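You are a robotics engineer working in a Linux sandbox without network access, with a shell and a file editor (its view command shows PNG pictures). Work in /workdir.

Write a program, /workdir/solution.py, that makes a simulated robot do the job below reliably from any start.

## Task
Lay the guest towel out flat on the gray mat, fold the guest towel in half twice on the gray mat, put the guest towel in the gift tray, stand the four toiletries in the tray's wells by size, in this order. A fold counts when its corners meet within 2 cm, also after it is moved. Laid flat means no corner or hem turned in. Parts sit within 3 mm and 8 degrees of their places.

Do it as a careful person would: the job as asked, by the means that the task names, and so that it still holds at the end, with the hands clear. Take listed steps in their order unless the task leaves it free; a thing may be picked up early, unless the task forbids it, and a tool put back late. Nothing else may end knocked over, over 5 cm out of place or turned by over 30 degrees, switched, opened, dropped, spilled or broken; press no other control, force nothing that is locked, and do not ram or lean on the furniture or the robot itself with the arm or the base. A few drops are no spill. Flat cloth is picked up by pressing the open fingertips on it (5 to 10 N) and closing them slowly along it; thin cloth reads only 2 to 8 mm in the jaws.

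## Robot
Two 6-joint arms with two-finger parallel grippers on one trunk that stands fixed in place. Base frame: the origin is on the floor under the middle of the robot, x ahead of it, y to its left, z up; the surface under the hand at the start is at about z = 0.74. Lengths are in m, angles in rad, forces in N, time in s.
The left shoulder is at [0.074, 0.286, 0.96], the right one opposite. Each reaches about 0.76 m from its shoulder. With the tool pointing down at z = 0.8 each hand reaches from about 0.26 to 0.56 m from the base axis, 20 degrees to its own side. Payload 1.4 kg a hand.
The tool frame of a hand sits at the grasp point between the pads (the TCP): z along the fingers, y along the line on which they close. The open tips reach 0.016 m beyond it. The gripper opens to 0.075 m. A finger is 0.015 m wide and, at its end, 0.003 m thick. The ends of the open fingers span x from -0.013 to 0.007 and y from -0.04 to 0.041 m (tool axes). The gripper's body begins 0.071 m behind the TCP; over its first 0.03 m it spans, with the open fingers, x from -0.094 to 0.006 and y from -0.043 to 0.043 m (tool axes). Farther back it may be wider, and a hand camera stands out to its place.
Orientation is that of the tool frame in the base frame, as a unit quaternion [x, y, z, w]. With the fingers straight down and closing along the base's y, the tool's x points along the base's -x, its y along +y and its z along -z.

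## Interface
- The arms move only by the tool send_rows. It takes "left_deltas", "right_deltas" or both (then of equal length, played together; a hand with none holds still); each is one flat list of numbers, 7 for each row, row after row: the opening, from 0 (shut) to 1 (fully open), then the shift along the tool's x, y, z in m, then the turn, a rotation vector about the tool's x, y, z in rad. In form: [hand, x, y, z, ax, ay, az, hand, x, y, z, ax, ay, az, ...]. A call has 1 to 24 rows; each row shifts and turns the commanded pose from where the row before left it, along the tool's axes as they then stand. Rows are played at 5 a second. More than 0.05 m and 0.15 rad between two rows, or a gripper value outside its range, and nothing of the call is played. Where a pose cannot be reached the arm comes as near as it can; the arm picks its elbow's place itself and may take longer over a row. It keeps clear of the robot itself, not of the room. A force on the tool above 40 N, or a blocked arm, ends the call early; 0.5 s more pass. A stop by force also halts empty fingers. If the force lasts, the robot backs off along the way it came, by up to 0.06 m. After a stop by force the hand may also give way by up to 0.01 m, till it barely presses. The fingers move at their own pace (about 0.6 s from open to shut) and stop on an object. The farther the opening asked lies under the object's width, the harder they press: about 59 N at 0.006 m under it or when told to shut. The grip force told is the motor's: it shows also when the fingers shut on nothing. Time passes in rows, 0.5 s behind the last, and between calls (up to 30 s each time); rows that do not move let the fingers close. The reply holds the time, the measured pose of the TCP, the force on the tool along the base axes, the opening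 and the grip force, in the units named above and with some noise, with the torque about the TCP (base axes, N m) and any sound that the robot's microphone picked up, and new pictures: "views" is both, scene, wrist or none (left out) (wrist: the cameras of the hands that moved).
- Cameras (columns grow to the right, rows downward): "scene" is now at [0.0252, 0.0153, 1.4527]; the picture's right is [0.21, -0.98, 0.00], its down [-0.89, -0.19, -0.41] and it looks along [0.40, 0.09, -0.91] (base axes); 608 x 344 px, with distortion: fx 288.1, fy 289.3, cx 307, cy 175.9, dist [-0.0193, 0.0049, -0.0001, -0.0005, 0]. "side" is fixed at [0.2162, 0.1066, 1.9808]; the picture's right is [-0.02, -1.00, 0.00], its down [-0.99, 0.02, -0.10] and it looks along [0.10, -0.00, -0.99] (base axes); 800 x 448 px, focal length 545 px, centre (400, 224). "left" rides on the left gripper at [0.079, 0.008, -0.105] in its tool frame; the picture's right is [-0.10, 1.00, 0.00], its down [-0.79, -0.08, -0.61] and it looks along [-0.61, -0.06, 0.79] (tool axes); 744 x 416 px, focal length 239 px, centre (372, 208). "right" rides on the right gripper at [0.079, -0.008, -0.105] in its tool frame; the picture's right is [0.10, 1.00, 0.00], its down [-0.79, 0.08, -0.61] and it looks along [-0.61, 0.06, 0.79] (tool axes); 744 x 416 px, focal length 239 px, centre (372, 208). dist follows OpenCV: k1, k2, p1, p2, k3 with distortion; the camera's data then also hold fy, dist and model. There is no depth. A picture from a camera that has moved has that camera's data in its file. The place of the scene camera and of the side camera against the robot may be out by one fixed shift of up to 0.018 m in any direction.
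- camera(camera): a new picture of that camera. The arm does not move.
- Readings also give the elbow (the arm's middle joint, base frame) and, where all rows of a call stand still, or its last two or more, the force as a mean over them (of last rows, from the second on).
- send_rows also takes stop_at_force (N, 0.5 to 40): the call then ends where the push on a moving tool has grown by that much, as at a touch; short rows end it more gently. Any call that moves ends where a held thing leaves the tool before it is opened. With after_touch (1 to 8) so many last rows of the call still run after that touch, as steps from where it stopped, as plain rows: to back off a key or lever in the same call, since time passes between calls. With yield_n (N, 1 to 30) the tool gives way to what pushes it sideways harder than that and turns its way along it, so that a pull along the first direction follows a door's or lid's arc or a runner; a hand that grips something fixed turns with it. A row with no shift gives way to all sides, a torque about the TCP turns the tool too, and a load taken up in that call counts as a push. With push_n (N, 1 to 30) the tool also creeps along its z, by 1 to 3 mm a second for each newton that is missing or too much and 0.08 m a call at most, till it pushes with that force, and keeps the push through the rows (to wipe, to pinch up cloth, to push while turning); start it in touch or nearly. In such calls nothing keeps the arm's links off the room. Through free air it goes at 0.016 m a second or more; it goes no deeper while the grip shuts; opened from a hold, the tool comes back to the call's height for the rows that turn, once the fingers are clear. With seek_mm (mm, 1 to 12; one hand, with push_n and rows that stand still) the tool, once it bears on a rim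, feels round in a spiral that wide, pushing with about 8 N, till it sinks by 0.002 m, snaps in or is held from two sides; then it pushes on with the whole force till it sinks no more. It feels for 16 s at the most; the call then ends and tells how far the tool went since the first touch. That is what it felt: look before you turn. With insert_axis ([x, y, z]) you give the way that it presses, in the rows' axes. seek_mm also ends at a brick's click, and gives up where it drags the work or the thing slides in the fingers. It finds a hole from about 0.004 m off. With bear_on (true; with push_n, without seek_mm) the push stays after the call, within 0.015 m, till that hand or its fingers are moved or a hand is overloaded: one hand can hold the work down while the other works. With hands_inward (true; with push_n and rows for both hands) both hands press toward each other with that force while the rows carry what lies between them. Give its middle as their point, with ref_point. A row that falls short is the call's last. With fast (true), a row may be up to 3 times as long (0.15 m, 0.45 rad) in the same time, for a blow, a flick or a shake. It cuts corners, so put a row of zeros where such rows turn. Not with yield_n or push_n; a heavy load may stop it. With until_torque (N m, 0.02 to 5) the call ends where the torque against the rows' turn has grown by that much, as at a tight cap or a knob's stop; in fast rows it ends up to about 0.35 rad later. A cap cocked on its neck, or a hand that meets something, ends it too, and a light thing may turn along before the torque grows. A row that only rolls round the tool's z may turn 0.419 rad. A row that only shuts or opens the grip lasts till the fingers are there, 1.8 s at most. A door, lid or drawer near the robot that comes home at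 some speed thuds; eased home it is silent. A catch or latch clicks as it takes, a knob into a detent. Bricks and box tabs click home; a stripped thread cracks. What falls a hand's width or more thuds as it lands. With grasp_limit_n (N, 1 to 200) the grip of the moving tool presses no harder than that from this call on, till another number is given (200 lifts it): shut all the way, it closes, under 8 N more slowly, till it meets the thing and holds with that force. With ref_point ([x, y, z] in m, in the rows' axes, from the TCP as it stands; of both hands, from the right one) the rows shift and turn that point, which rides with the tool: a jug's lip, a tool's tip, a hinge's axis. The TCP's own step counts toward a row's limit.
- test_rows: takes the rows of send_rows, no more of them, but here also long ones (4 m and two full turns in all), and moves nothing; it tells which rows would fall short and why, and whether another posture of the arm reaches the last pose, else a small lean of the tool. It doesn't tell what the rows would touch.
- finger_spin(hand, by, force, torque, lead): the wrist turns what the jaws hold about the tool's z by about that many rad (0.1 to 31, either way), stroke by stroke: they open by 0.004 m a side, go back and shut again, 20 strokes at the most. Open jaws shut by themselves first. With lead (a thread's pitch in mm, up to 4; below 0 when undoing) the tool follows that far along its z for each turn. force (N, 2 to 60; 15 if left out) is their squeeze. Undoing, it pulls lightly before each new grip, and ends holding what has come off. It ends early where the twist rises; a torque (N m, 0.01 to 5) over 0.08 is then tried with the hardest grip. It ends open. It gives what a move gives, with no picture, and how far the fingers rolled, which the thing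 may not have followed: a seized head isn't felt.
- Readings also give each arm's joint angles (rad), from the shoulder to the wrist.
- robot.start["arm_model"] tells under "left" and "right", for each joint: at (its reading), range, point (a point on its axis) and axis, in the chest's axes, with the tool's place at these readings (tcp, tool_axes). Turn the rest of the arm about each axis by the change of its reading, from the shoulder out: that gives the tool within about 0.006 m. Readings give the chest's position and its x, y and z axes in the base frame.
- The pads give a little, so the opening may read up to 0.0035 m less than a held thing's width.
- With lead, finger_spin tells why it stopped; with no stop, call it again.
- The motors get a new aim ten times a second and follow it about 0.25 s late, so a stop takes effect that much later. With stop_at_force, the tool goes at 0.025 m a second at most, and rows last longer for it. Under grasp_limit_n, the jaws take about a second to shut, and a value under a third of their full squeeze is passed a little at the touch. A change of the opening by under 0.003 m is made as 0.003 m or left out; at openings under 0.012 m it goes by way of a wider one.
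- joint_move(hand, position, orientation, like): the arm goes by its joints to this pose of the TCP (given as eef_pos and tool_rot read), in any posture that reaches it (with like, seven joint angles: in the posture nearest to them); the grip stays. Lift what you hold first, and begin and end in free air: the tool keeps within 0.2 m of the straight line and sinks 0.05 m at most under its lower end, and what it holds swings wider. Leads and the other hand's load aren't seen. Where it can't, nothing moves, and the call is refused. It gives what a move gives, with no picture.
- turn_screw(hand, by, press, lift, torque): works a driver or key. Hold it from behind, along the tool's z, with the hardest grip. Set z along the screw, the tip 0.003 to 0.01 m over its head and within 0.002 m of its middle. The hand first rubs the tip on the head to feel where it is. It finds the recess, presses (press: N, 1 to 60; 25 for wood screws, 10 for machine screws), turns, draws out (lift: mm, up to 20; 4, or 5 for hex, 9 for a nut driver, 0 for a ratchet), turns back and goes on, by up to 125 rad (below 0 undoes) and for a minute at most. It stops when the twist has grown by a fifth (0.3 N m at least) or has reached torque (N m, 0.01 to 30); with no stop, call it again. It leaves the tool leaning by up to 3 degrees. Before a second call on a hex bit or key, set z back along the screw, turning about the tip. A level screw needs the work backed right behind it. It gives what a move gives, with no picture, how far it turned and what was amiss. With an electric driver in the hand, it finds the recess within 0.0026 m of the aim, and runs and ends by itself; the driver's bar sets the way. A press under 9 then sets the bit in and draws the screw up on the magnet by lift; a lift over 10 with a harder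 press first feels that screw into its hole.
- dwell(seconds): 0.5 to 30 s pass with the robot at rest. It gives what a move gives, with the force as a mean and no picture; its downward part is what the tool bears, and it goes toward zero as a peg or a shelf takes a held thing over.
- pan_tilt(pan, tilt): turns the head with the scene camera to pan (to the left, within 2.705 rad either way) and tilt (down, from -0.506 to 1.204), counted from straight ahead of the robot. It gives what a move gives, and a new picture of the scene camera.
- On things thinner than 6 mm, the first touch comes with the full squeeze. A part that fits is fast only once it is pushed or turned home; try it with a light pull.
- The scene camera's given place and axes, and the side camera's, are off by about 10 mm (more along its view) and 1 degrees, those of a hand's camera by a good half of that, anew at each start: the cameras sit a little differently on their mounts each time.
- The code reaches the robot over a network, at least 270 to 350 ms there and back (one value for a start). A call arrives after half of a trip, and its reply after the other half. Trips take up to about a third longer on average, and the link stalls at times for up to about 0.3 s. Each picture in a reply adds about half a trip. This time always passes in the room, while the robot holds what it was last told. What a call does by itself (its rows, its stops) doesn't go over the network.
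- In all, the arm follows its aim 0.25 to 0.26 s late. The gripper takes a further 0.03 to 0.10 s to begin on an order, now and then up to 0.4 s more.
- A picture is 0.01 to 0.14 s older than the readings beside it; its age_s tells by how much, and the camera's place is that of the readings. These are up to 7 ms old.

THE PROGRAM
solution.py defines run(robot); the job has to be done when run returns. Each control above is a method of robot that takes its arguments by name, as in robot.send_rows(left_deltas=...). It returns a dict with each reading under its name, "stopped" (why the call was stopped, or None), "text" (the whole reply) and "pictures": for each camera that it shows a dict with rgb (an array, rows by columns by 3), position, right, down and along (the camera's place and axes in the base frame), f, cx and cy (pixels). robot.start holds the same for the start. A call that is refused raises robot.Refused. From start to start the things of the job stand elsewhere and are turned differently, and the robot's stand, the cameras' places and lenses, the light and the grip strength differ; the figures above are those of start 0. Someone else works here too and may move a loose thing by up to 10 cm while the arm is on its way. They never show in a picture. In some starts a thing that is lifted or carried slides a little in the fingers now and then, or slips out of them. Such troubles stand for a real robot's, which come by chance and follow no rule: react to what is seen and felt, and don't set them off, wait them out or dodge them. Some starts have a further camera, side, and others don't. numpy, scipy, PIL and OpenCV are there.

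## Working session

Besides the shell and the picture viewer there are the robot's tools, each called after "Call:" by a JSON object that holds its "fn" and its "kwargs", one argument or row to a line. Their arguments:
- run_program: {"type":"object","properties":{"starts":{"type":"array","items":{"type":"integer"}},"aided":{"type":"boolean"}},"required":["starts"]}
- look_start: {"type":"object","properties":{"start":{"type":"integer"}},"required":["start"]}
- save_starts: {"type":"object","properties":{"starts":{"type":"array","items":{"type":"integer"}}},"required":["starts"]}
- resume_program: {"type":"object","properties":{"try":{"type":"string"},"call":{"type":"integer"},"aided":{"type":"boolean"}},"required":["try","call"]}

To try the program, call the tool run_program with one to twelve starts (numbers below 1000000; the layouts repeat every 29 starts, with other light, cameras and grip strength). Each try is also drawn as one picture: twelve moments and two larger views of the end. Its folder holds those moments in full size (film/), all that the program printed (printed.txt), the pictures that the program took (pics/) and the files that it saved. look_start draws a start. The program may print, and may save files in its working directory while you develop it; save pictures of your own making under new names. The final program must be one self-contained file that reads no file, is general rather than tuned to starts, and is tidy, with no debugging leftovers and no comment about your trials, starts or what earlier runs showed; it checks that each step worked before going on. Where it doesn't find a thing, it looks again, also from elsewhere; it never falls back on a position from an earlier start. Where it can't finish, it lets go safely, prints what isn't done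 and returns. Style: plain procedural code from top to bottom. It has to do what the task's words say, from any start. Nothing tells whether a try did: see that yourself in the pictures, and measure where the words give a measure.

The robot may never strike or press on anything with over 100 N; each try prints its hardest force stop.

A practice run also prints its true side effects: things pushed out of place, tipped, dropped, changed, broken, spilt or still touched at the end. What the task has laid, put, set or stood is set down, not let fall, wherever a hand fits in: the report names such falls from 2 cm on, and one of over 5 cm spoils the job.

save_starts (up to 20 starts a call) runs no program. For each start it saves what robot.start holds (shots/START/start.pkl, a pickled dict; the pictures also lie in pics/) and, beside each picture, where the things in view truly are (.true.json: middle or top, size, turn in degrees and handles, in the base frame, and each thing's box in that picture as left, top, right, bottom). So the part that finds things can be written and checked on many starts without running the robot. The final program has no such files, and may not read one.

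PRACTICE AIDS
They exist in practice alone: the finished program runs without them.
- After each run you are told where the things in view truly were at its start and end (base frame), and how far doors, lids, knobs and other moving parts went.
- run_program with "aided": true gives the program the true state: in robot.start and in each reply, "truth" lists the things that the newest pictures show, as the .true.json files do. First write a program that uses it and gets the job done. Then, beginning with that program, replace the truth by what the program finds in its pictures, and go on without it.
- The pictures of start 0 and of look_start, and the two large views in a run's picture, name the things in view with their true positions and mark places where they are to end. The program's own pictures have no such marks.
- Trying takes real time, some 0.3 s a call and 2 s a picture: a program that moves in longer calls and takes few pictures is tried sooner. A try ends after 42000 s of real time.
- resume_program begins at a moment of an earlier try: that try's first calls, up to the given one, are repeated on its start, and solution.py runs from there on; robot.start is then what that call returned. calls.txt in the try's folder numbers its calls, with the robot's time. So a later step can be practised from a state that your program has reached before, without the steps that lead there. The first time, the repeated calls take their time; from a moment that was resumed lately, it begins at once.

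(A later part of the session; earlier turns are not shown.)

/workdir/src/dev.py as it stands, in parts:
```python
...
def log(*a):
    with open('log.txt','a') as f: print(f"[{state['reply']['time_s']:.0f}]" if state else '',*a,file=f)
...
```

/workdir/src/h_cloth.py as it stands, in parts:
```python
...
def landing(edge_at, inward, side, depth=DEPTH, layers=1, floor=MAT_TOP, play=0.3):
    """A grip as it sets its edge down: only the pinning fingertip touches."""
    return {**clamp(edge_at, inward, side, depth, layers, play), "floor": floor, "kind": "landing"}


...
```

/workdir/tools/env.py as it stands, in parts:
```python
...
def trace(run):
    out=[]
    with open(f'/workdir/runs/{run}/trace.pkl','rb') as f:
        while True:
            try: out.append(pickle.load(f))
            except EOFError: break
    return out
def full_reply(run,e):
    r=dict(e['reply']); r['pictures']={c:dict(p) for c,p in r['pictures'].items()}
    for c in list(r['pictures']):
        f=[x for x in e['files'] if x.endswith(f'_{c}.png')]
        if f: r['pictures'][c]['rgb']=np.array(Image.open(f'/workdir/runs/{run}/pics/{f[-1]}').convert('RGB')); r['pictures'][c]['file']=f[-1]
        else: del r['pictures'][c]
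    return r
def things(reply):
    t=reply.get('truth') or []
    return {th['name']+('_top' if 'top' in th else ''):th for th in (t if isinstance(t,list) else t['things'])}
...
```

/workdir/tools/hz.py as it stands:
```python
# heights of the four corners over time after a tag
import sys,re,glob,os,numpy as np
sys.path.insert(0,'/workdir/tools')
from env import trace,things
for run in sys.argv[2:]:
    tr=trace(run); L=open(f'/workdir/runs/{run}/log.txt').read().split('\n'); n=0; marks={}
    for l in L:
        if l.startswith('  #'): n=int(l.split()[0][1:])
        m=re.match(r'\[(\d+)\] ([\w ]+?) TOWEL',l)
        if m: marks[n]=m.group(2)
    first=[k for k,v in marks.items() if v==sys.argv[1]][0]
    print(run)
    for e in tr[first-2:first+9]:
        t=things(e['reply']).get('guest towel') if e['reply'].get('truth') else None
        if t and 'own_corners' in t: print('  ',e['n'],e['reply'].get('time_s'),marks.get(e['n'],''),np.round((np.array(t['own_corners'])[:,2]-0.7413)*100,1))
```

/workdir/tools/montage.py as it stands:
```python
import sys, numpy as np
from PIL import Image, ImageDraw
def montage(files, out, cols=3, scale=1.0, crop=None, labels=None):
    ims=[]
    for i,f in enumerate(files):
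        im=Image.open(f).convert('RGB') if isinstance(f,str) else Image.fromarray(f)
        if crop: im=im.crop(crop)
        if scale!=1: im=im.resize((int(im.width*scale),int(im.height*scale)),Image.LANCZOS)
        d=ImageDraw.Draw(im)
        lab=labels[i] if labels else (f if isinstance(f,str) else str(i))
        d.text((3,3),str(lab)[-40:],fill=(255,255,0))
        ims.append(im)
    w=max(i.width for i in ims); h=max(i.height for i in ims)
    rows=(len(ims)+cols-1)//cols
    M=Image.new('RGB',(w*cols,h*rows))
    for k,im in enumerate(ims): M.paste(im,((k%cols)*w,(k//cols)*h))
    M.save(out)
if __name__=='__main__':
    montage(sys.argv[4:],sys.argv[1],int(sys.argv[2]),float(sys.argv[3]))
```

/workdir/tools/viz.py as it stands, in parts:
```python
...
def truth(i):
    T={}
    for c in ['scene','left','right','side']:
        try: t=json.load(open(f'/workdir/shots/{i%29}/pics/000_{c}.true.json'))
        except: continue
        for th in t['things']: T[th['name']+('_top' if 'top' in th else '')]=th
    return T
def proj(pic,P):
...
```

View /workdir/tmp/m.png

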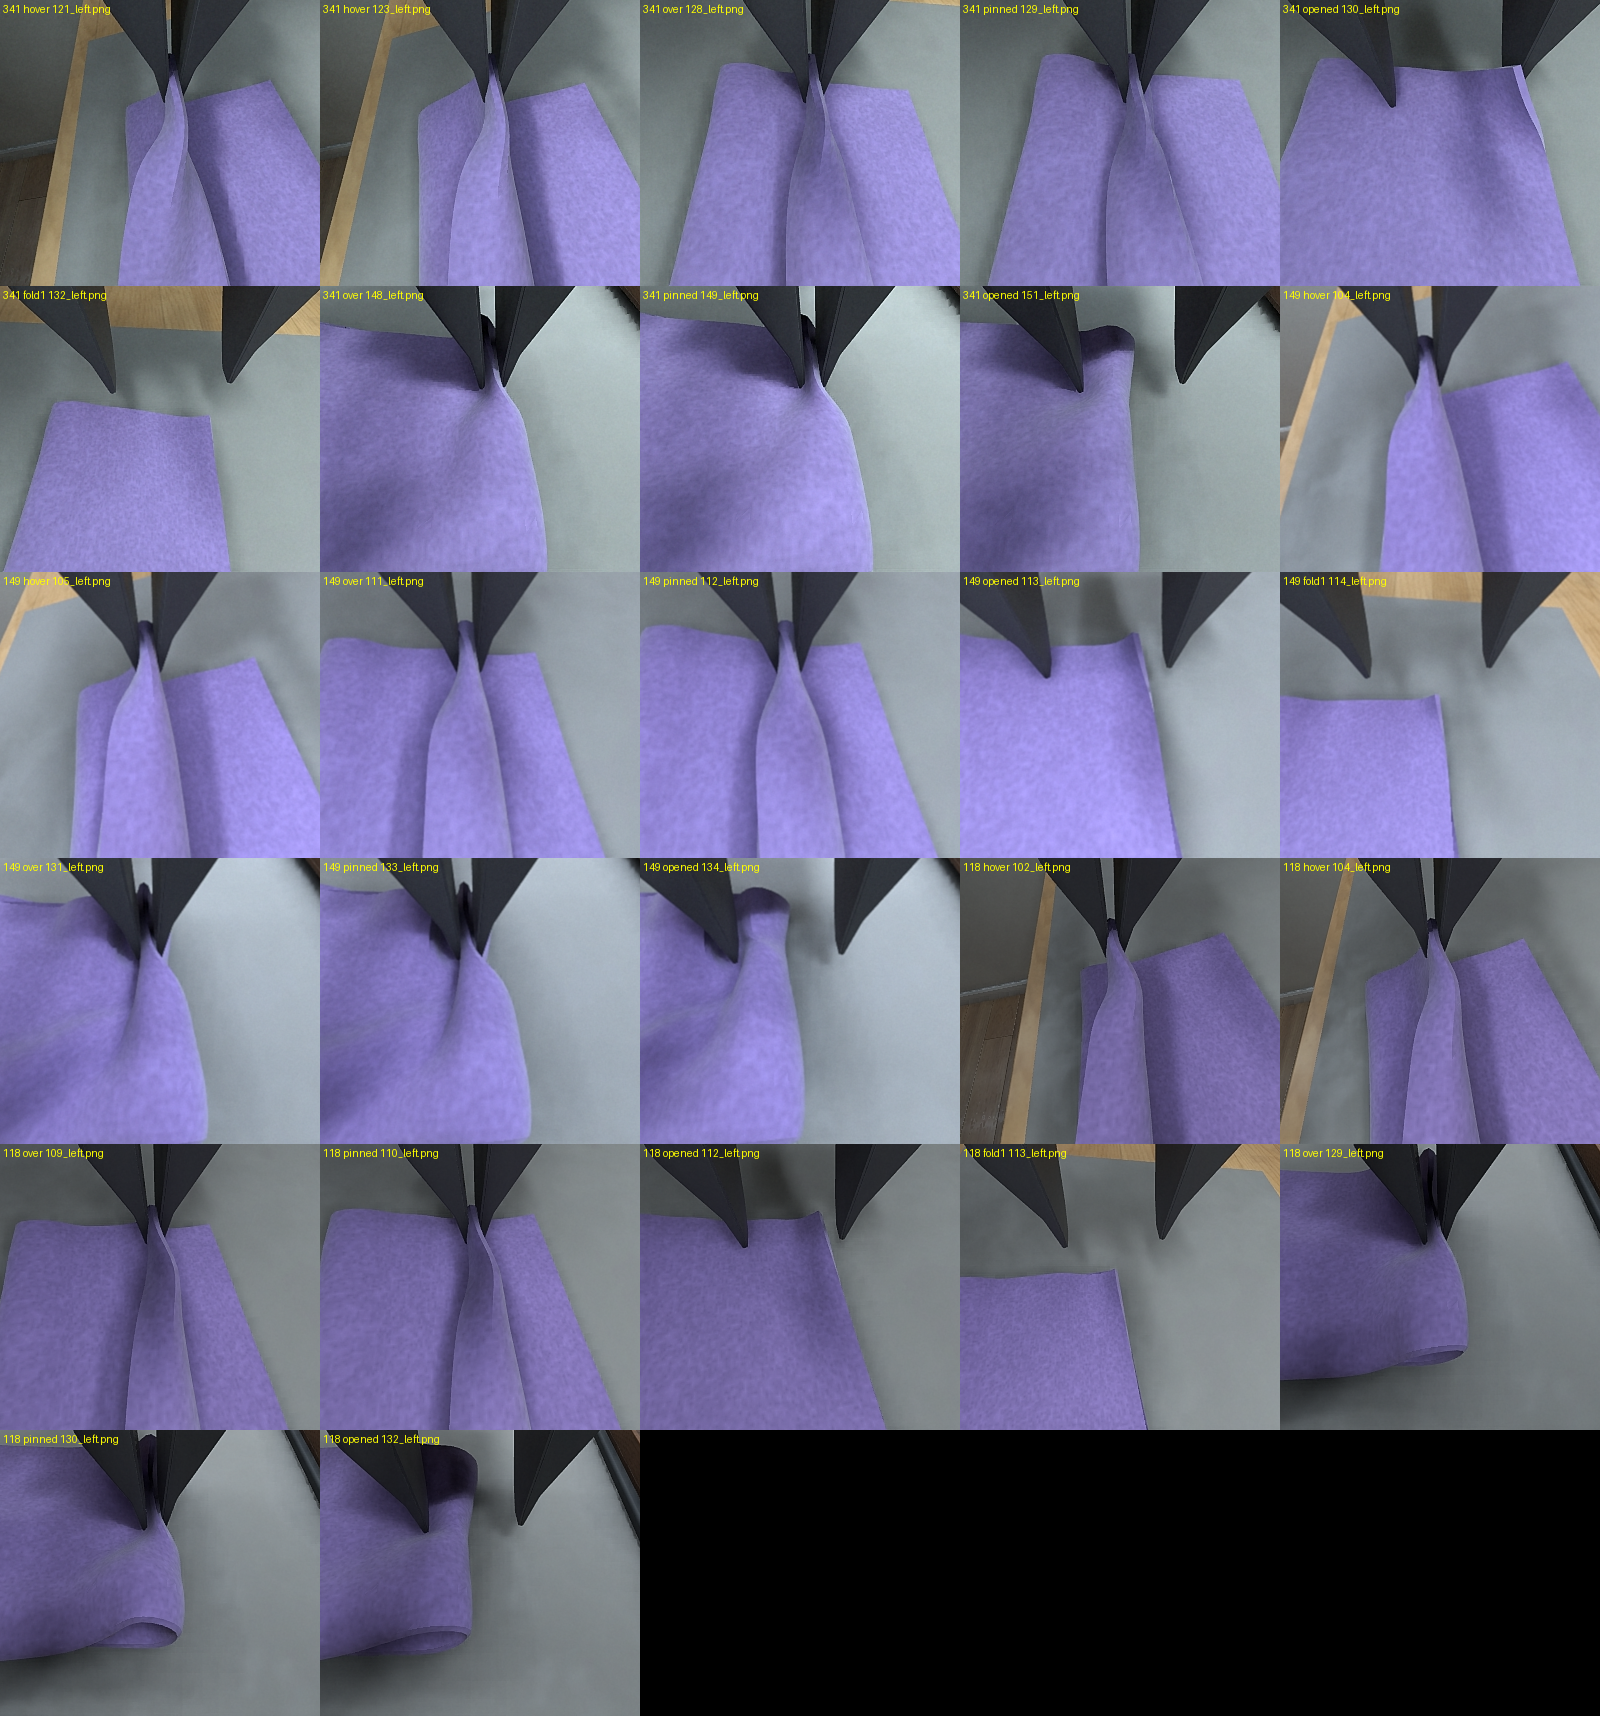

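```bash
cd /workdir; python3 - <<'E'
import re,glob,numpy as np
for d in sorted(glob.glob('runs/019_start*')):
    L=open(d+'/log.txt').read(); s=d.split('start')[-1]+' '
    for m in re.finditer(r'\] (look\d|over|pinned|opened|fold1) TOWEL (\[\[.*\]\]) open ([\d.]+)',L[:L.index('fold1 TOWEL')+300] if 'fold1 TOWEL' in L else L):
        if m.group(1).startswith('look') and float(m.group(3))<0.9 : continue
        if m.group(1) in('over','pinned'): continue
        c=np.array(eval(m.group(2))); s+=f"{m.group(1)}{np.round((c[:,2]-0.7413)*100,1)} "
    print(s)
E
python3 -c "
import json;t=json.load(open('/workdir/shots/0/pics/000_scene.true.json'));t=t if isinstance(t,list) else t['things'];print([x for x in t if 'towel' in x['name']])"
```

```text
111 look3[0.2 0.2 0.5 0.6] look4[0.2 0.2 0.2 0.6] opened[0.2 1.6 2.2 0.6] fold1[0.2 1.6 1.6 0.6] 
118 look3[0.5 0.2 0.4 0.2] opened[0.4 1.8 0.9 0.2] fold1[0.3 1.8 0.9 0.2] 
149 look3[0.5 0.2 0.2 0.2] opened[0.5 2.6 1.9 0.2] fold1[0.5 2.2 1.9 0.2] 
191 look2[0.4 0.3 0.5 0.2] opened[0.2 0.7 5.6 0.2] fold1[0.2 0.7 0.3 0.2] 
209 look3[0.2 0.2 0.2 0.2] opened[0.2 4.9 1.8 0.2] fold1[0.2 1.4 1.8 0.2] 
241 
275 look3[0.2 0.4 0.2 0.2] opened[0.3 4.4 1.6 0.2] fold1[0.3 1.8 1.6 0.2] 
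309 look3[0.4 0.2 0.3 0.2] opened[0.5 3.8 0.8 0.2] fold1[0.3 3.5 0.8 0.2] 
341 look4[0.3 0.2 0.2 0.2] opened[0.3 4.5 2.3 0.2] fold1[0.3 1.5 2.3 0.2] 
369 look4[0.2 0.2 0.6 0.2] opened[0.2 1.3 3.1 0.2] fold1[0.2 1.8 1.5 0.2] 
41 
86 look3[0.2 0.5 0.5 0.4] opened[0.2 2.1 3.3 0.4] fold1[0.2 1.3 0.9 0.3] 
[{'name': 'guest towel', 'centre': [0.393, 0.382, 0.761], 'corners': [[0.294, 0.279, 0.743], [0.34, 0.248, 0.747], [0.505, 0.407, 0.75], [0.326, 0.487, 0.763]], 'top_z': 0.799, 'own_corners': [[0.353, 0.488, 0.743], [0.325, 0.331, 0.743], [0.294, 0.279, 0.743], [0.407, 0.476, 0.787]], 'lies_open': 0.31, 'box': [182, 106, 256, 178]}]
```

```bash
cd /workdir; cat > tools/f3.py <<'E'
# every truth between two tags: corners bottom..top (end fold), cm, relative to the bottom corner at the first tag
import sys,re,glob,os,numpy as np
sys.path.insert(0,'/workdir/tools')
from env import trace,things
for run in sys.argv[3:]:
    tr=trace(run); L=open(f'/workdir/runs/{run}/log.txt').read().split('\n'); n=0; marks={}
    for l in L:
        if l.startswith('  #'): n=int(l.split()[0][1:])
        m=re.match(r'\[(\d+)\] (\w+)',l)
        if m: marks[n]=marks.get(n,'')+m.group(2)+' '
    first=[k for k,v in marks.items() if sys.argv[1] in v.split()][0]; last=[k for k,v in marks.items() if sys.argv[2] in v.split() and k>first+3][0]
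    print(run); o=None
    for e in tr[first:last+1]:
        t=things(e['reply']).get('guest towel') if e['reply'].get('truth') else None
        if t and 'own_corners' in t and e['files']:
            c=np.array(t['own_corners'])*100
            if o is None:
                y=np.argsort(c[:,1]); R=y[:2][np.argsort(c[y[:2],2])]; Lf=y[2:][np.argsort(c[y[2:],2])]; order=[Lf[0],Lf[1],R[1],R[0]]; o=[*c[Lf[0],:2],74.13]
            r=c[order]-o
            print('  ',e['n'],marks.get(e['n'],'')[:14].ljust(14),' '.join('(%+.1f %+.1f %.1f)'%(q[1],q[0],q[2]) for q in r),'| 3-top %.1f'%np.linalg.norm(r[2]-r[3]))
E
python3 tools/f3.py fold1 fold2 019_start111 019_start191 019_start275 018_start22 018_start71 018_start339
```

```text
019_start111
   108 fold1 uneven f (+0.0 +0.0 0.6) (+1.5 -0.9 1.6) (-35.8 +2.1 1.6) (-37.7 +0.1 0.2) | 3-top 3.1
   109 drift          (+0.0 +0.0 0.6) (+1.5 -0.9 1.6) (-35.8 +2.1 1.6) (-37.7 +0.1 0.2) | 3-top 3.1
   115 closed         (-0.9 +0.2 0.6) (+0.6 -0.7 1.6) (-31.7 +1.2 0.7) (-32.9 -0.5 0.2) | 3-top 2.1
   118 arc            (-0.9 +0.2 0.6) (+0.6 -0.7 1.6) (-17.2 +0.9 6.2) (-18.1 -0.7 4.1) | 3-top 2.8
   120 hover2         (+0.4 -0.1 0.6) (+1.8 -1.0 1.6) (-4.6 -0.1 5.5) (-6.3 -1.6 3.9) | 3-top 2.8
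   124 over set       (+2.6 +0.8 0.5) (+4.1 -0.2 1.4) (-3.9 -0.4 2.9) (-5.2 -2.0 2.4) | 3-top 2.1
   125 pinned         (+2.7 +1.3 0.6) (+4.2 +0.3 1.5) (-3.6 +0.0 2.4) (-4.7 -1.7 2.3) | 3-top 2.0
   126 opened         (+2.2 +1.3 0.5) (+3.6 +0.4 1.4) (-3.6 -0.1 2.4) (-5.5 -1.9 2.5) | 3-top 2.6
   127                (+2.5 +1.5 0.2) (+4.0 +0.6 1.1) (+6.0 -0.8 1.3) (+3.8 -2.3 1.8) | 3-top 2.7
   129 fold2 uneven i (+2.5 +1.5 0.2) (+4.0 +0.6 1.0) (+6.0 -0.8 1.0) (+3.8 -2.3 1.7) | 3-top 2.8
019_start191
   78 fold1 uneven f (+0.0 +0.0 0.2) (+0.8 -0.3 0.7) (-35.9 +0.1 0.3) (-37.5 -2.5 0.2) | 3-top 3.1
   79 drift          (+0.0 +0.0 0.2) (+0.8 -0.3 0.7) (-35.9 +0.1 0.3) (-37.5 -2.5 0.2) | 3-top 3.1
   85 closed         (-1.2 +0.0 0.2) (-0.3 -0.3 0.7) (-33.8 -0.2 3.1) (-32.5 -2.9 0.5) | 3-top 4.0
   88 arc            (-1.0 +0.1 0.2) (-0.1 -0.2 0.7) (-17.6 -0.1 8.1) (-17.6 -2.9 5.4) | 3-top 3.9
   90 hover2         (-0.9 +0.1 0.2) (+0.0 -0.2 0.7) (-3.7 +0.3 7.7) (-4.7 -2.4 5.0) | 3-top 3.9
   93 over set       (-0.4 +0.8 0.2) (+0.5 +0.5 0.6) (-3.9 +0.2 5.5) (-3.8 -2.7 2.5) | 3-top 4.2
   94 pinned         (-0.4 +0.8 0.2) (+0.5 +0.5 0.6) (-3.7 +0.3 4.6) (-3.6 -2.6 1.7) | 3-top 4.1
   95 opened         (-1.0 +1.0 0.2) (-0.1 +0.8 0.6) (+0.7 +0.2 1.5) (-1.8 -2.1 3.7) | 3-top 4.0
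   96                (-1.0 +1.0 0.2) (-0.1 +0.9 0.6) (+0.7 +0.5 1.6) (-0.5 -2.0 3.5) | 3-top 3.4
   98 fold2 uneven i (-1.0 +1.0 0.2) (-0.1 +0.9 0.6) (+0.7 +0.5 1.6) (-0.5 -2.0 3.5) | 3-top 3.4
019_start275
   92 fold1 uneven f (+0.0 +0.0 0.3) (+0.5 -2.5 1.8) (-37.0 -2.2 1.6) (-36.7 -1.3 0.2) | 3-top 1.7
   93 drift          (+0.0 +0.0 0.3) (+0.5 -2.5 1.8) (-37.0 -2.2 1.6) (-36.7 -1.3 0.2) | 3-top 1.7
   99 closed         (-0.6 +0.0 0.3) (-0.5 -2.3 1.7) (-33.4 -2.2 1.6) (-34.1 -1.9 0.2) | 3-top 1.6
   102 arc            (-0.6 +0.0 0.3) (-0.5 -2.3 1.7) (-18.0 -1.5 6.9) (-18.9 -1.1 5.7) | 3-top 1.6
   104 hover2         (+0.3 -0.2 0.3) (+0.4 -2.6 1.7) (-5.3 -0.7 6.0) (-6.3 -0.2 5.1) | 3-top 1.4
   107 over set       (+1.3 +1.1 0.3) (+1.6 -1.0 1.5) (-4.7 -1.2 3.3) (-5.8 -1.0 2.5) | 3-top 1.4
   108 pinned         (+1.3 +1.2 0.3) (+1.6 -0.8 1.7) (-4.6 -1.0 2.7) (-5.7 -1.0 2.5) | 3-top 1.1
   109 opened         (+1.1 +1.4 0.3) (+1.5 -0.5 0.9) (+2.2 -0.8 1.4) (-0.4 -0.2 3.2) | 3-top 3.2
   110                (+1.2 +1.5 0.3) (+1.6 -0.4 0.9) (+2.3 -0.8 1.4) (+0.1 +0.2 2.3) | 3-top 2.6
   112 fold2 uneven i (+1.2 +1.5 0.3) (+1.6 -0.4 0.9) (+2.3 -0.8 1.4) (+0.1 +0.2 2.3) | 3-top 2.6
018_start22
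   94 fold1 uneven f (+0.0 +0.0 0.2) (+0.2 +0.6 1.4) (-36.3 -2.2 1.7) (-37.7 -3.3 0.2) | 3-top 2.3
   95 drift          (+0.0 +0.0 0.2) (+0.2 +0.6 1.4) (-36.3 -2.2 1.7) (-37.7 -3.3 0.2) | 3-top 2.3
   100                (-1.2 +0.3 0.2) (-0.8 +0.9 1.5) (-36.5 -1.3 2.1) (-35.9 -3.5 0.8) | 3-top 2.6
   101 closed         (-1.2 +0.3 0.2) (-0.8 +0.9 1.5) (-34.7 -1.5 2.3) (-33.9 -3.5 0.9) | 3-top 2.6
   104 arc            (-1.2 +0.3 0.2) (-0.8 +0.9 1.5) (-17.6 -1.0 7.4) (-17.6 -3.1 6.0) | 3-top 2.5
   106 hover2         (-0.5 +0.3 0.2) (-0.1 +0.9 1.5) (-2.7 +0.4 7.2) (-3.0 -1.7 6.0) | 3-top 2.4
   109 over set       (+0.3 +0.8 0.2) (+0.6 +1.4 1.6) (-2.5 +0.2 4.4) (-2.3 -1.9 3.2) | 3-top 2.4
   110 pinned         (+0.3 +0.9 0.2) (+0.6 +1.4 1.6) (-2.3 +0.5 3.4) (-2.1 -1.6 2.3) | 3-top 2.4
   111 opened pin     (+0.0 +0.9 0.2) (+0.4 +1.4 1.7) (+1.3 +0.5 1.6) (-0.7 -0.6 2.4) | 3-top 2.4
   112                (+0.0 +0.9 0.2) (+0.4 +1.4 1.5) (+1.5 +0.5 1.4) (-0.4 +0.0 2.2) | 3-top 2.1
   114 fold2 uneven i (+0.0 +0.9 0.2) (+0.4 +1.4 1.5) (+1.5 +0.5 1.4) (-0.4 +0.0 2.2) | 3-top 2.1
018_start71
   99 fold1 uneven f (+0.0 +0.0 0.2) (+0.5 -0.5 1.3) (-35.6 +1.9 0.9) (-36.8 +1.0 0.2) | 3-top 1.7
   100 drift          (+0.0 +0.0 0.2) (+0.5 -0.5 1.3) (-35.6 +1.9 0.9) (-36.8 +1.0 0.2) | 3-top 1.7
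   104                (-0.6 -0.1 0.2) (-0.3 -0.6 1.4) (-36.3 +1.8 2.1) (-37.1 +0.3 0.4) | 3-top 2.4
   105 closed         (-1.0 -0.1 0.2) (-0.7 -0.7 1.4) (-35.7 +1.3 1.9) (-36.5 -0.5 0.2) | 3-top 2.6
   108 arc            (-1.0 -0.1 0.2) (-0.7 -0.7 1.4) (-17.5 -0.3 7.7) (-18.9 -2.0 7.0) | 3-top 2.3
   110 hover2         (-0.2 -0.1 0.2) (+0.1 -0.7 1.4) (-2.0 -0.2 6.8) (-3.7 -2.0 6.4) | 3-top 2.5
   114 over set       (+0.9 +0.3 0.2) (+1.3 -0.2 1.4) (-0.6 -0.8 4.8) (-3.2 -2.5 3.9) | 3-top 3.2
   115 pinned         (+0.9 +0.3 0.3) (+1.3 -0.2 1.4) (-0.3 -0.8 4.2) (-3.1 -2.5 3.1) | 3-top 3.5
   116 opened pin     (+0.7 +0.5 0.2) (+1.1 +0.1 1.4) (+3.6 -1.1 1.9) (-3.0 -2.1 2.4) | 3-top 6.7
   117                (+0.7 +0.6 0.2) (+1.1 +0.2 1.3) (+3.4 -0.8 0.7) (+2.5 -1.2 2.4) | 3-top 2.0
   119 fold2 uneven   (+0.7 +0.6 0.2) (+1.1 +0.2 1.3) (+3.4 -0.8 0.7) (+2.5 -1.3 2.4) | 3-top 2.0
018_start339
   99 fold1 uneven f (+0.0 +0.0 0.2) (+0.6 -1.3 2.0) (-35.9 -0.3 1.4) (-37.4 -2.7 0.2) | 3-top 3.1
   100 drift          (+0.0 +0.0 0.2) (+0.6 -1.3 2.0) (-35.9 -0.3 1.4) (-37.4 -2.7 0.2) | 3-top 3.1
   103                (-1.0 +0.0 0.3) (-0.4 -1.1 1.9) (-35.9 -1.0 3.1) (-36.5 -3.5 0.2) | 3-top 3.9
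   104 closed         (-1.0 +0.0 0.3) (-0.4 -1.1 1.9) (-35.0 -1.1 2.8) (-35.2 -4.4 0.2) | 3-top 4.2
   107 arc            (-1.0 +0.0 0.3) (-0.4 -1.1 1.9) (-17.0 -0.9 12.7) (-18.6 -3.7 9.3) | 3-top 4.7
   109 hover2         (+0.0 +0.2 0.3) (+0.6 -0.9 1.9) (-1.8 -1.1 6.8) (-4.8 -3.9 4.1) | 3-top 4.9
   113 over set       (+0.9 +1.6 0.3) (+1.6 +0.6 1.9) (-1.2 -0.9 5.0) (-2.9 -4.3 2.4) | 3-top 4.6
   114 pinned         (+1.0 +1.8 0.2) (+1.7 +0.8 1.8) (-0.7 -0.7 4.4) (-2.5 -4.3 2.1) | 3-top 4.6
   115 opened pin     (+0.3 +2.1 0.2) (+1.1 +1.1 1.7) (+2.7 -0.2 1.3) (-2.8 -3.3 2.3) | 3-top 6.4
   116                (+0.2 +2.2 0.2) (+1.1 +1.3 1.6) (+2.5 +0.1 1.5) (+0.7 -1.3 2.9) | 3-top 2.7
   118 fold2 uneven i (+0.2 +2.2 0.2) (+1.1 +1.3 1.6) (+2.5 +0.1 1.5) (+0.7 -1.3 2.9) | 3-top 2.7
```

```bash
cd /workdir; python3 - <<'E'
import sys; sys.path.insert(0,'tools')
from env import *
for run in ['019_start209','017_start106']:
    tr=trace(run)
    print(things(tr[-1]['reply'])['guest towel'])
print(things(tr[-1]['reply']).keys())
for k,v in things(tr[0]['reply']).items():
    if k not in('guest towel',): print(v)
E
ls runs/019_start209; ls runs | wc -l
```

```text
{'name': 'guest towel', 'centre': [0.51, -0.039, 0.774], 'corners': [[0.422, 0.015, 0.765], [0.435, -0.112, 0.774], [0.596, -0.083, 0.771], [0.585, 0.039, 0.761]], 'top_z': 0.808, 'own_corners': [[0.602, -0.074, 0.776], [0.599, -0.07, 0.788], [0.591, -0.064, 0.758], [0.596, -0.083, 0.771]], 'lies_open': 0.25}
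{'name': 'guest towel', 'centre': [0.412, 0.428, 0.754], 'corners': [[0.331, 0.359, 0.743], [0.455, 0.322, 0.758], [0.493, 0.502, 0.757], [0.362, 0.523, 0.743]], 'top_z': 0.784, 'own_corners': [[0.488, 0.498, 0.743], [0.478, 0.503, 0.748], [0.493, 0.502, 0.757], [0.48, 0.505, 0.775]], 'lies_open': 0.26}
dict_keys(['guest towel', 'gray mat_top', 'gift tray_top', 'gift tray', 'hand cream pot', 'rose oil vial', 'bath salts tube', 'balm stick'])
{'name': 'gray mat', 'top': [0.471, 0.24, 0.74], 'size': [0.89, 0.39], 'yaw': -90.0}
{'name': 'gift tray', 'top': [0.494, -0.005, 0.755], 'size': [0.17, 0.23], 'yaw': -89.0}
{'name': 'gift tray', 'centre': [0.494, -0.041, 0.762], 'size': [0.254, 0.24, 0.024], 'yaw': -89.0, 'tilt': 0, 'foot_top_z': [0.75, 0.774]}
{'name': 'hand cream pot', 'centre': [0.326, -0.026, 0.774], 'size': [0.051, 0.051, 0.047], 'yaw': -89.0, 'tilt': 0, 'foot_top_z': [0.75, 0.797]}
{'name': 'rose oil vial', 'centre': [0.328, -0.152, 0.785], 'size': [0.029, 0.029, 0.07], 'yaw': -89.0, 'tilt': 0, 'foot_top_z': [0.75, 0.82]}
{'name': 'bath salts tube', 'centre': [0.325, 0.054, 0.779], 'size': [0.037, 0.037, 0.058], 'yaw': -89.0, 'tilt': 0, 'foot_top_z': [0.75, 0.808]}
{'name': 'balm stick', 'centre': [0.327, -0.079, 0.783], 'size': [0.022, 0.022, 0.066], 'yaw': 152.0, 'tilt': 0, 'foot_top_z': [0.75, 0.816]}
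{'name': 'black prep board', 'centre': [0.454, -0.042, 0.745], 'size': [0.27, 0.33, 0.01], 'yaw': -89.0, 'tilt': 0, 'foot_top_z': [0.74, 0.75]}
calls.txt
film
film.png
log.txt
pics
printed.txt
solution.py
trace.pkl
108
```

```bash
cd /workdir; ls runs/019_start209/film; python3 - <<'E'
from PIL import Image
import glob
for f in glob.glob('runs/019_start209/*.png')+glob.glob('runs/019_start209/*.jpg'): print(f,Image.open(f).size)
E
```

```text
00_0s.png
01_15s.png
02_31s.png
03_55s.png
04_82s.png
05_103s.png
06_129s.png
07_150s.png
08_185s.png
09_221s.png
10_257s.png
11_289s.png
runs/019_start209/film.png (1280, 1000)
```

View /workdir/runs/019_start209/film.png

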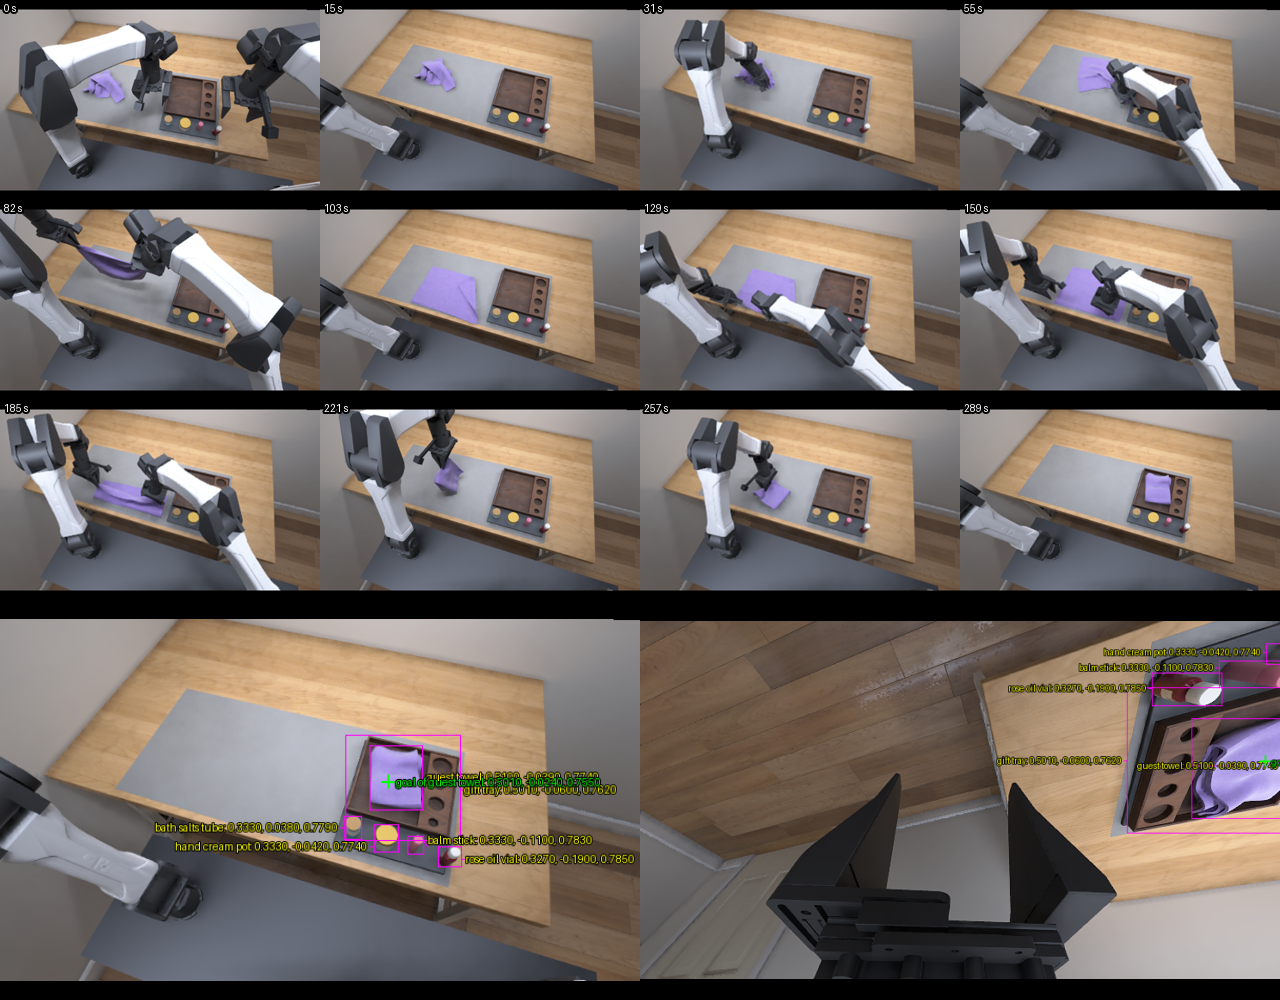

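```bash
cd /workdir
cat tools/viz.py tools/montage.py; python3 - <<'E'
import sys; sys.path.insert(0,'/workdir/tools')
from env import *
for n in range(29):
    T=viz.truth(n); s=''
    for k in ['hand cream pot','bath salts tube','rose oil vial','balm stick']:
        t=T.get(k)
        s+=' | '+(f"{t['centre'][0]:.3f} {t['centre'][1]:+.3f}"+(f" z{t['centre'][2]} tilt{t['tilt']} yaw{t['yaw']}" if t['tilt'] or abs(t['foot_top_z'][0]-.75)>.001 else '') if t else '-')
    t=T['gift tray']; print(n,t['centre'][:2],t['yaw'],s)
E
```

```text
import numpy as np, json, cv2, pickle, glob
from PIL import Image
def loadpic(f):
    d=json.load(open(f[:-4]+'.json')); d={k:(np.array(v) if isinstance(v,list) else v) for k,v in d.items()}
    d['rgb']=np.array(Image.open(f).convert('RGB')); return d
def truth(i):
    T={}
    for c in ['scene','left','right','side']:
        try: t=json.load(open(f'/workdir/shots/{i%29}/pics/000_{c}.true.json'))
        except: continue
        for th in t['things']: T[th['name']+('_top' if 'top' in th else '')]=th
    return T
def proj(pic,P):
    P=np.atleast_2d(P)-pic['position']
    x=P@pic['right'];y=P@pic['down'];z=P@pic['along']
    z=np.where(z<1e-3,np.nan,z)
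    x=x/z;y=y/z
    if 'dist' in pic:
        k1,k2,p1,p2,k3=pic['dist'];r=x*x+y*y;g=1+k1*r+k2*r*r+k3*r**3
        x,y=x*g+2*p1*x*y+p2*(r+2*x*x),y*g+p1*(r+2*y*y)+2*p2*x*y
    return np.c_[x*pic['f']+pic['cx'],y*pic.get('fy',pic['f'])+pic['cy']]
def rect(c,size,yaw,z):
    a=np.radians(yaw);u=np.array([np.cos(a),np.sin(a),0]);v=np.array([-np.sin(a),np.cos(a),0])
    c=np.array([c[0],c[1],z]);k=[c+u*size[0]/2*i+v*size[1]/2*j for i,j in[(1,1),(1,-1),(-1,-1),(-1,1),(1,1)]]
    return np.concatenate([np.linspace(k[i],k[i+1],30) for i in range(4)])
def line(im,uv,col,s=1):
    for a,b in zip(uv[:-1],uv[1:]):
        if np.isfinite(a).all() and np.isfinite(b).all() and abs(a).max()<3000 and abs(b).max()<3000:
            cv2.line(im,tuple(np.round(((a+.5)*s-.5)*16).astype(int)),tuple(np.round(((b+.5)*s-.5)*16).astype(int)),col,1,cv2.LINE_AA,4)
def overlay(pic,T):
    im=pic['rgb'].copy()
    m=T['gray mat_top'];line(im,proj(pic,rect(m['top'],m['size'],m['yaw'],0.74)),(255,0,0))
    m=T['gift tray'];line(im,proj(pic,rect(m['centre'],m['size'],m['yaw'],0.774)),(0,255,0))
    for k in ['hand cream pot','bath salts tube','rose oil vial','balm stick']:
        t=T[k];a=np.linspace(0,6.3,30)
        line(im,proj(pic,np.c_[t['centre'][0]+np.cos(a)*t['size'][0]/2,t['centre'][1]+np.sin(a)*t['size'][0]/2,a*0+t['foot_top_z'][1]]),(0,255,255))
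    return im
import sys, numpy as np
from PIL import Image, ImageDraw
def montage(files, out, cols=3, scale=1.0, crop=None, labels=None):
    ims=[]
    for i,f in enumerate(files):
        im=Image.open(f).convert('RGB') if isinstance(f,str) else Image.fromarray(f)
        if crop: im=im.crop(crop)
        if scale!=1: im=im.resize((int(im.width*scale),int(im.height*scale)),Image.LANCZOS)
        d=ImageDraw.Draw(im)
        lab=labels[i] if labels else (f if isinstance(f,str) else str(i))
        d.text((3,3),str(lab)[-40:],fill=(255,255,0))
        ims.append(im)
    w=max(i.width for i in ims); h=max(i.height for i in ims)
    rows=(len(ims)+cols-1)//cols
    M=Image.new('RGB',(w*cols,h*rows))
    for k,im in enumerate(ims): M.paste(im,((k%cols)*w,(k//cols)*h))
    M.save(out)
if __name__=='__main__':
    montage(sys.argv[4:],sys.argv[1],int(sys.argv[2]),float(sys.argv[3]))
0 [0.401, -0.11] -90.0  | 0.233 -0.092 | 0.244 -0.005 | 0.233 -0.218 | 0.233 -0.160
1 [0.401, 0.012] -90.0  | 0.331 -0.257 z0.771 tilt23 yaw178.0 | 0.233 -0.012 | 0.250 -0.209 | 0.233 -0.160
2 [0.453, -0.035] -93.0  | 0.286 -0.009 | 0.289 +0.071 | 0.272 -0.155 | 0.275 -0.064
3 [0.454, -0.042] -87.0  | 0.285 -0.033 | 0.281 +0.047 | 0.292 -0.159 | 0.298 -0.115
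4 [0.425, -0.005] 2.0  | 0.328 -0.175 | 0.233 +0.038 | 0.232 -0.191 | 0.233 -0.110
5 [0.447, -0.005] -90.0  | 0.279 +0.012 | 0.279 +0.092 | 0.280 -0.114 | 0.280 -0.056
6 [0.501, -0.06] -90.0  | 0.333 -0.042 | 0.333 +0.038 | 0.327 -0.190 | 0.333 -0.110
7 [0.401, -0.11] -90.0  | 0.233 -0.092 | 0.233 -0.012 | 0.233 -0.218 | 0.233 -0.160
8 [0.401, -0.01] -90.0  | 0.233 +0.008 | 0.233 +0.088 | 0.233 -0.118 | 0.233 -0.060
9 [0.401, -0.11] -90.0  | 0.233 -0.092 | 0.233 -0.012 | 0.233 -0.218 | 0.249 -0.165
10 [0.469, 0.071] 178.0  | 0.255 +0.001 | 0.358 -0.121 | 0.258 -0.125 | 0.284 +0.064
11 [0.501, -0.06] -90.0  | 0.333 -0.042 | 0.343 +0.068 | 0.333 -0.168 | 0.334 -0.094
12 [0.401, 0.004] -83.0  | 0.210 -0.057 | 0.210 +0.023 | 0.211 -0.183 | 0.290 -0.203
13 [0.401, -0.06] -90.0  | 0.233 -0.042 | 0.233 +0.038 | 0.241 -0.230 z0.754 tilt91 yaw-1.0 | 0.243 -0.102
14 [0.451, -0.01] -90.0  | 0.292 +0.015 | 0.283 +0.088 | 0.297 -0.131 | 0.300 -0.060
15 [0.501, 0.04] -90.0  | 0.333 +0.058 | 0.333 +0.138 | 0.333 -0.068 | 0.335 -0.020
16 [0.49, -0.101] -178.0  | 0.279 -0.139 | 0.276 -0.059 | 0.337 -0.276 | 0.391 -0.261
17 [0.494, -0.058] -90.0  | 0.326 -0.040 | 0.326 +0.040 | 0.343 -0.172 | 0.327 -0.108
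18 [0.506, 0.043] -173.0  | 0.324 -0.040 | 0.324 +0.040 | 0.324 -0.166 | 0.324 -0.108
19 [0.494, -0.041] -89.0  | 0.326 -0.026 | 0.325 +0.054 | 0.328 -0.152 | 0.327 -0.079
20 [0.501, -0.06] -90.0  | 0.333 -0.042 | 0.333 +0.038 | 0.332 -0.244 z0.754 tilt90 yaw-1.0 | 0.333 -0.110
21 [0.517, 0.037] -103.0  | 0.408 -0.212 z0.77 tilt18 yaw109.0 | 0.333 +0.038 | 0.333 -0.168 | 0.333 -0.110
22 [0.531, -0.085] -90.0  | 0.290 -0.138 | 0.292 -0.035 | 0.292 -0.264 | 0.291 -0.206
23 [0.401, -0.06] -90.0  | 0.233 -0.042 | 0.233 +0.038 | 0.233 -0.168 | 0.247 -0.125
24 [0.447, 0.053] -90.0  | 0.278 +0.070 | 0.278 +0.150 | 0.279 -0.056 | 0.296 -0.015
25 [0.454, 0.032] -155.0  | 0.233 -0.042 | 0.233 +0.038 | 0.335 -0.230 z0.755 tilt90 yaw2.0 | 0.289 -0.234 z0.751 tilt90 yaw-1.0
26 [0.451, -0.06] -90.0  | 0.283 -0.042 | 0.299 +0.071 | 0.283 -0.168 | 0.283 -0.110
27 [0.451, -0.01] -90.0  | 0.283 +0.008 | 0.283 +0.088 | 0.283 -0.118 | 0.299 -0.075
28 [0.451, 0.03] 168.0  | 0.315 -0.155 | 0.248 +0.047 | 0.384 -0.167 | 0.246 -0.167
```

```bash
cd /workdir; python3 - <<'E'
import sys; sys.path.insert(0,'/workdir/tools')
from env import *
import cv2
names=['hand cream pot','bath salts tube','rose oil vial','balm stick']
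best={k:[] for k in names}
for run in ['019_start209','019_start41','019_start86','019_start341','018_start53','018_start108','019_start275']:
    tr=trace(run); T=things(tr[0]['reply'])
    for e in tr[:12]:
        r=full_reply(run,e)
        for c,p in r['pictures'].items():
            if c not in('left','right'): continue
            p={k:(np.array(v) if isinstance(v,list) else v) for k,v in p.items() if v is not None}
            for k in names:
                if k not in T: continue
                uv=viz.proj(p,np.array(T[k]['centre']))[0]; d=np.linalg.norm(p['position']-T[k]['centre'])
                if 60<uv[0]<684 and 50<uv[1]<230: best[k].append((d,run,p,uv))
ims=[];labs=[]
for k in names:
    seen=set()
    for d,run,p,uv in sorted(best[k],key=lambda b:b[0]):
        if run in seen: continue
        seen.add(run)
        ims.append(cv2.resize(cv2.getRectSubPix(p['rgb'],(110,110),tuple(map(float,uv))),None,fx=2.2,fy=2.2,interpolation=cv2.INTER_CUBIC)); labs.append(f'{run[9:]} {d:.2f}')
        if len(seen)==6: break
montage(ims,'tmp/m.png',6,labels=labs)
E
```

```text
(no output)
```

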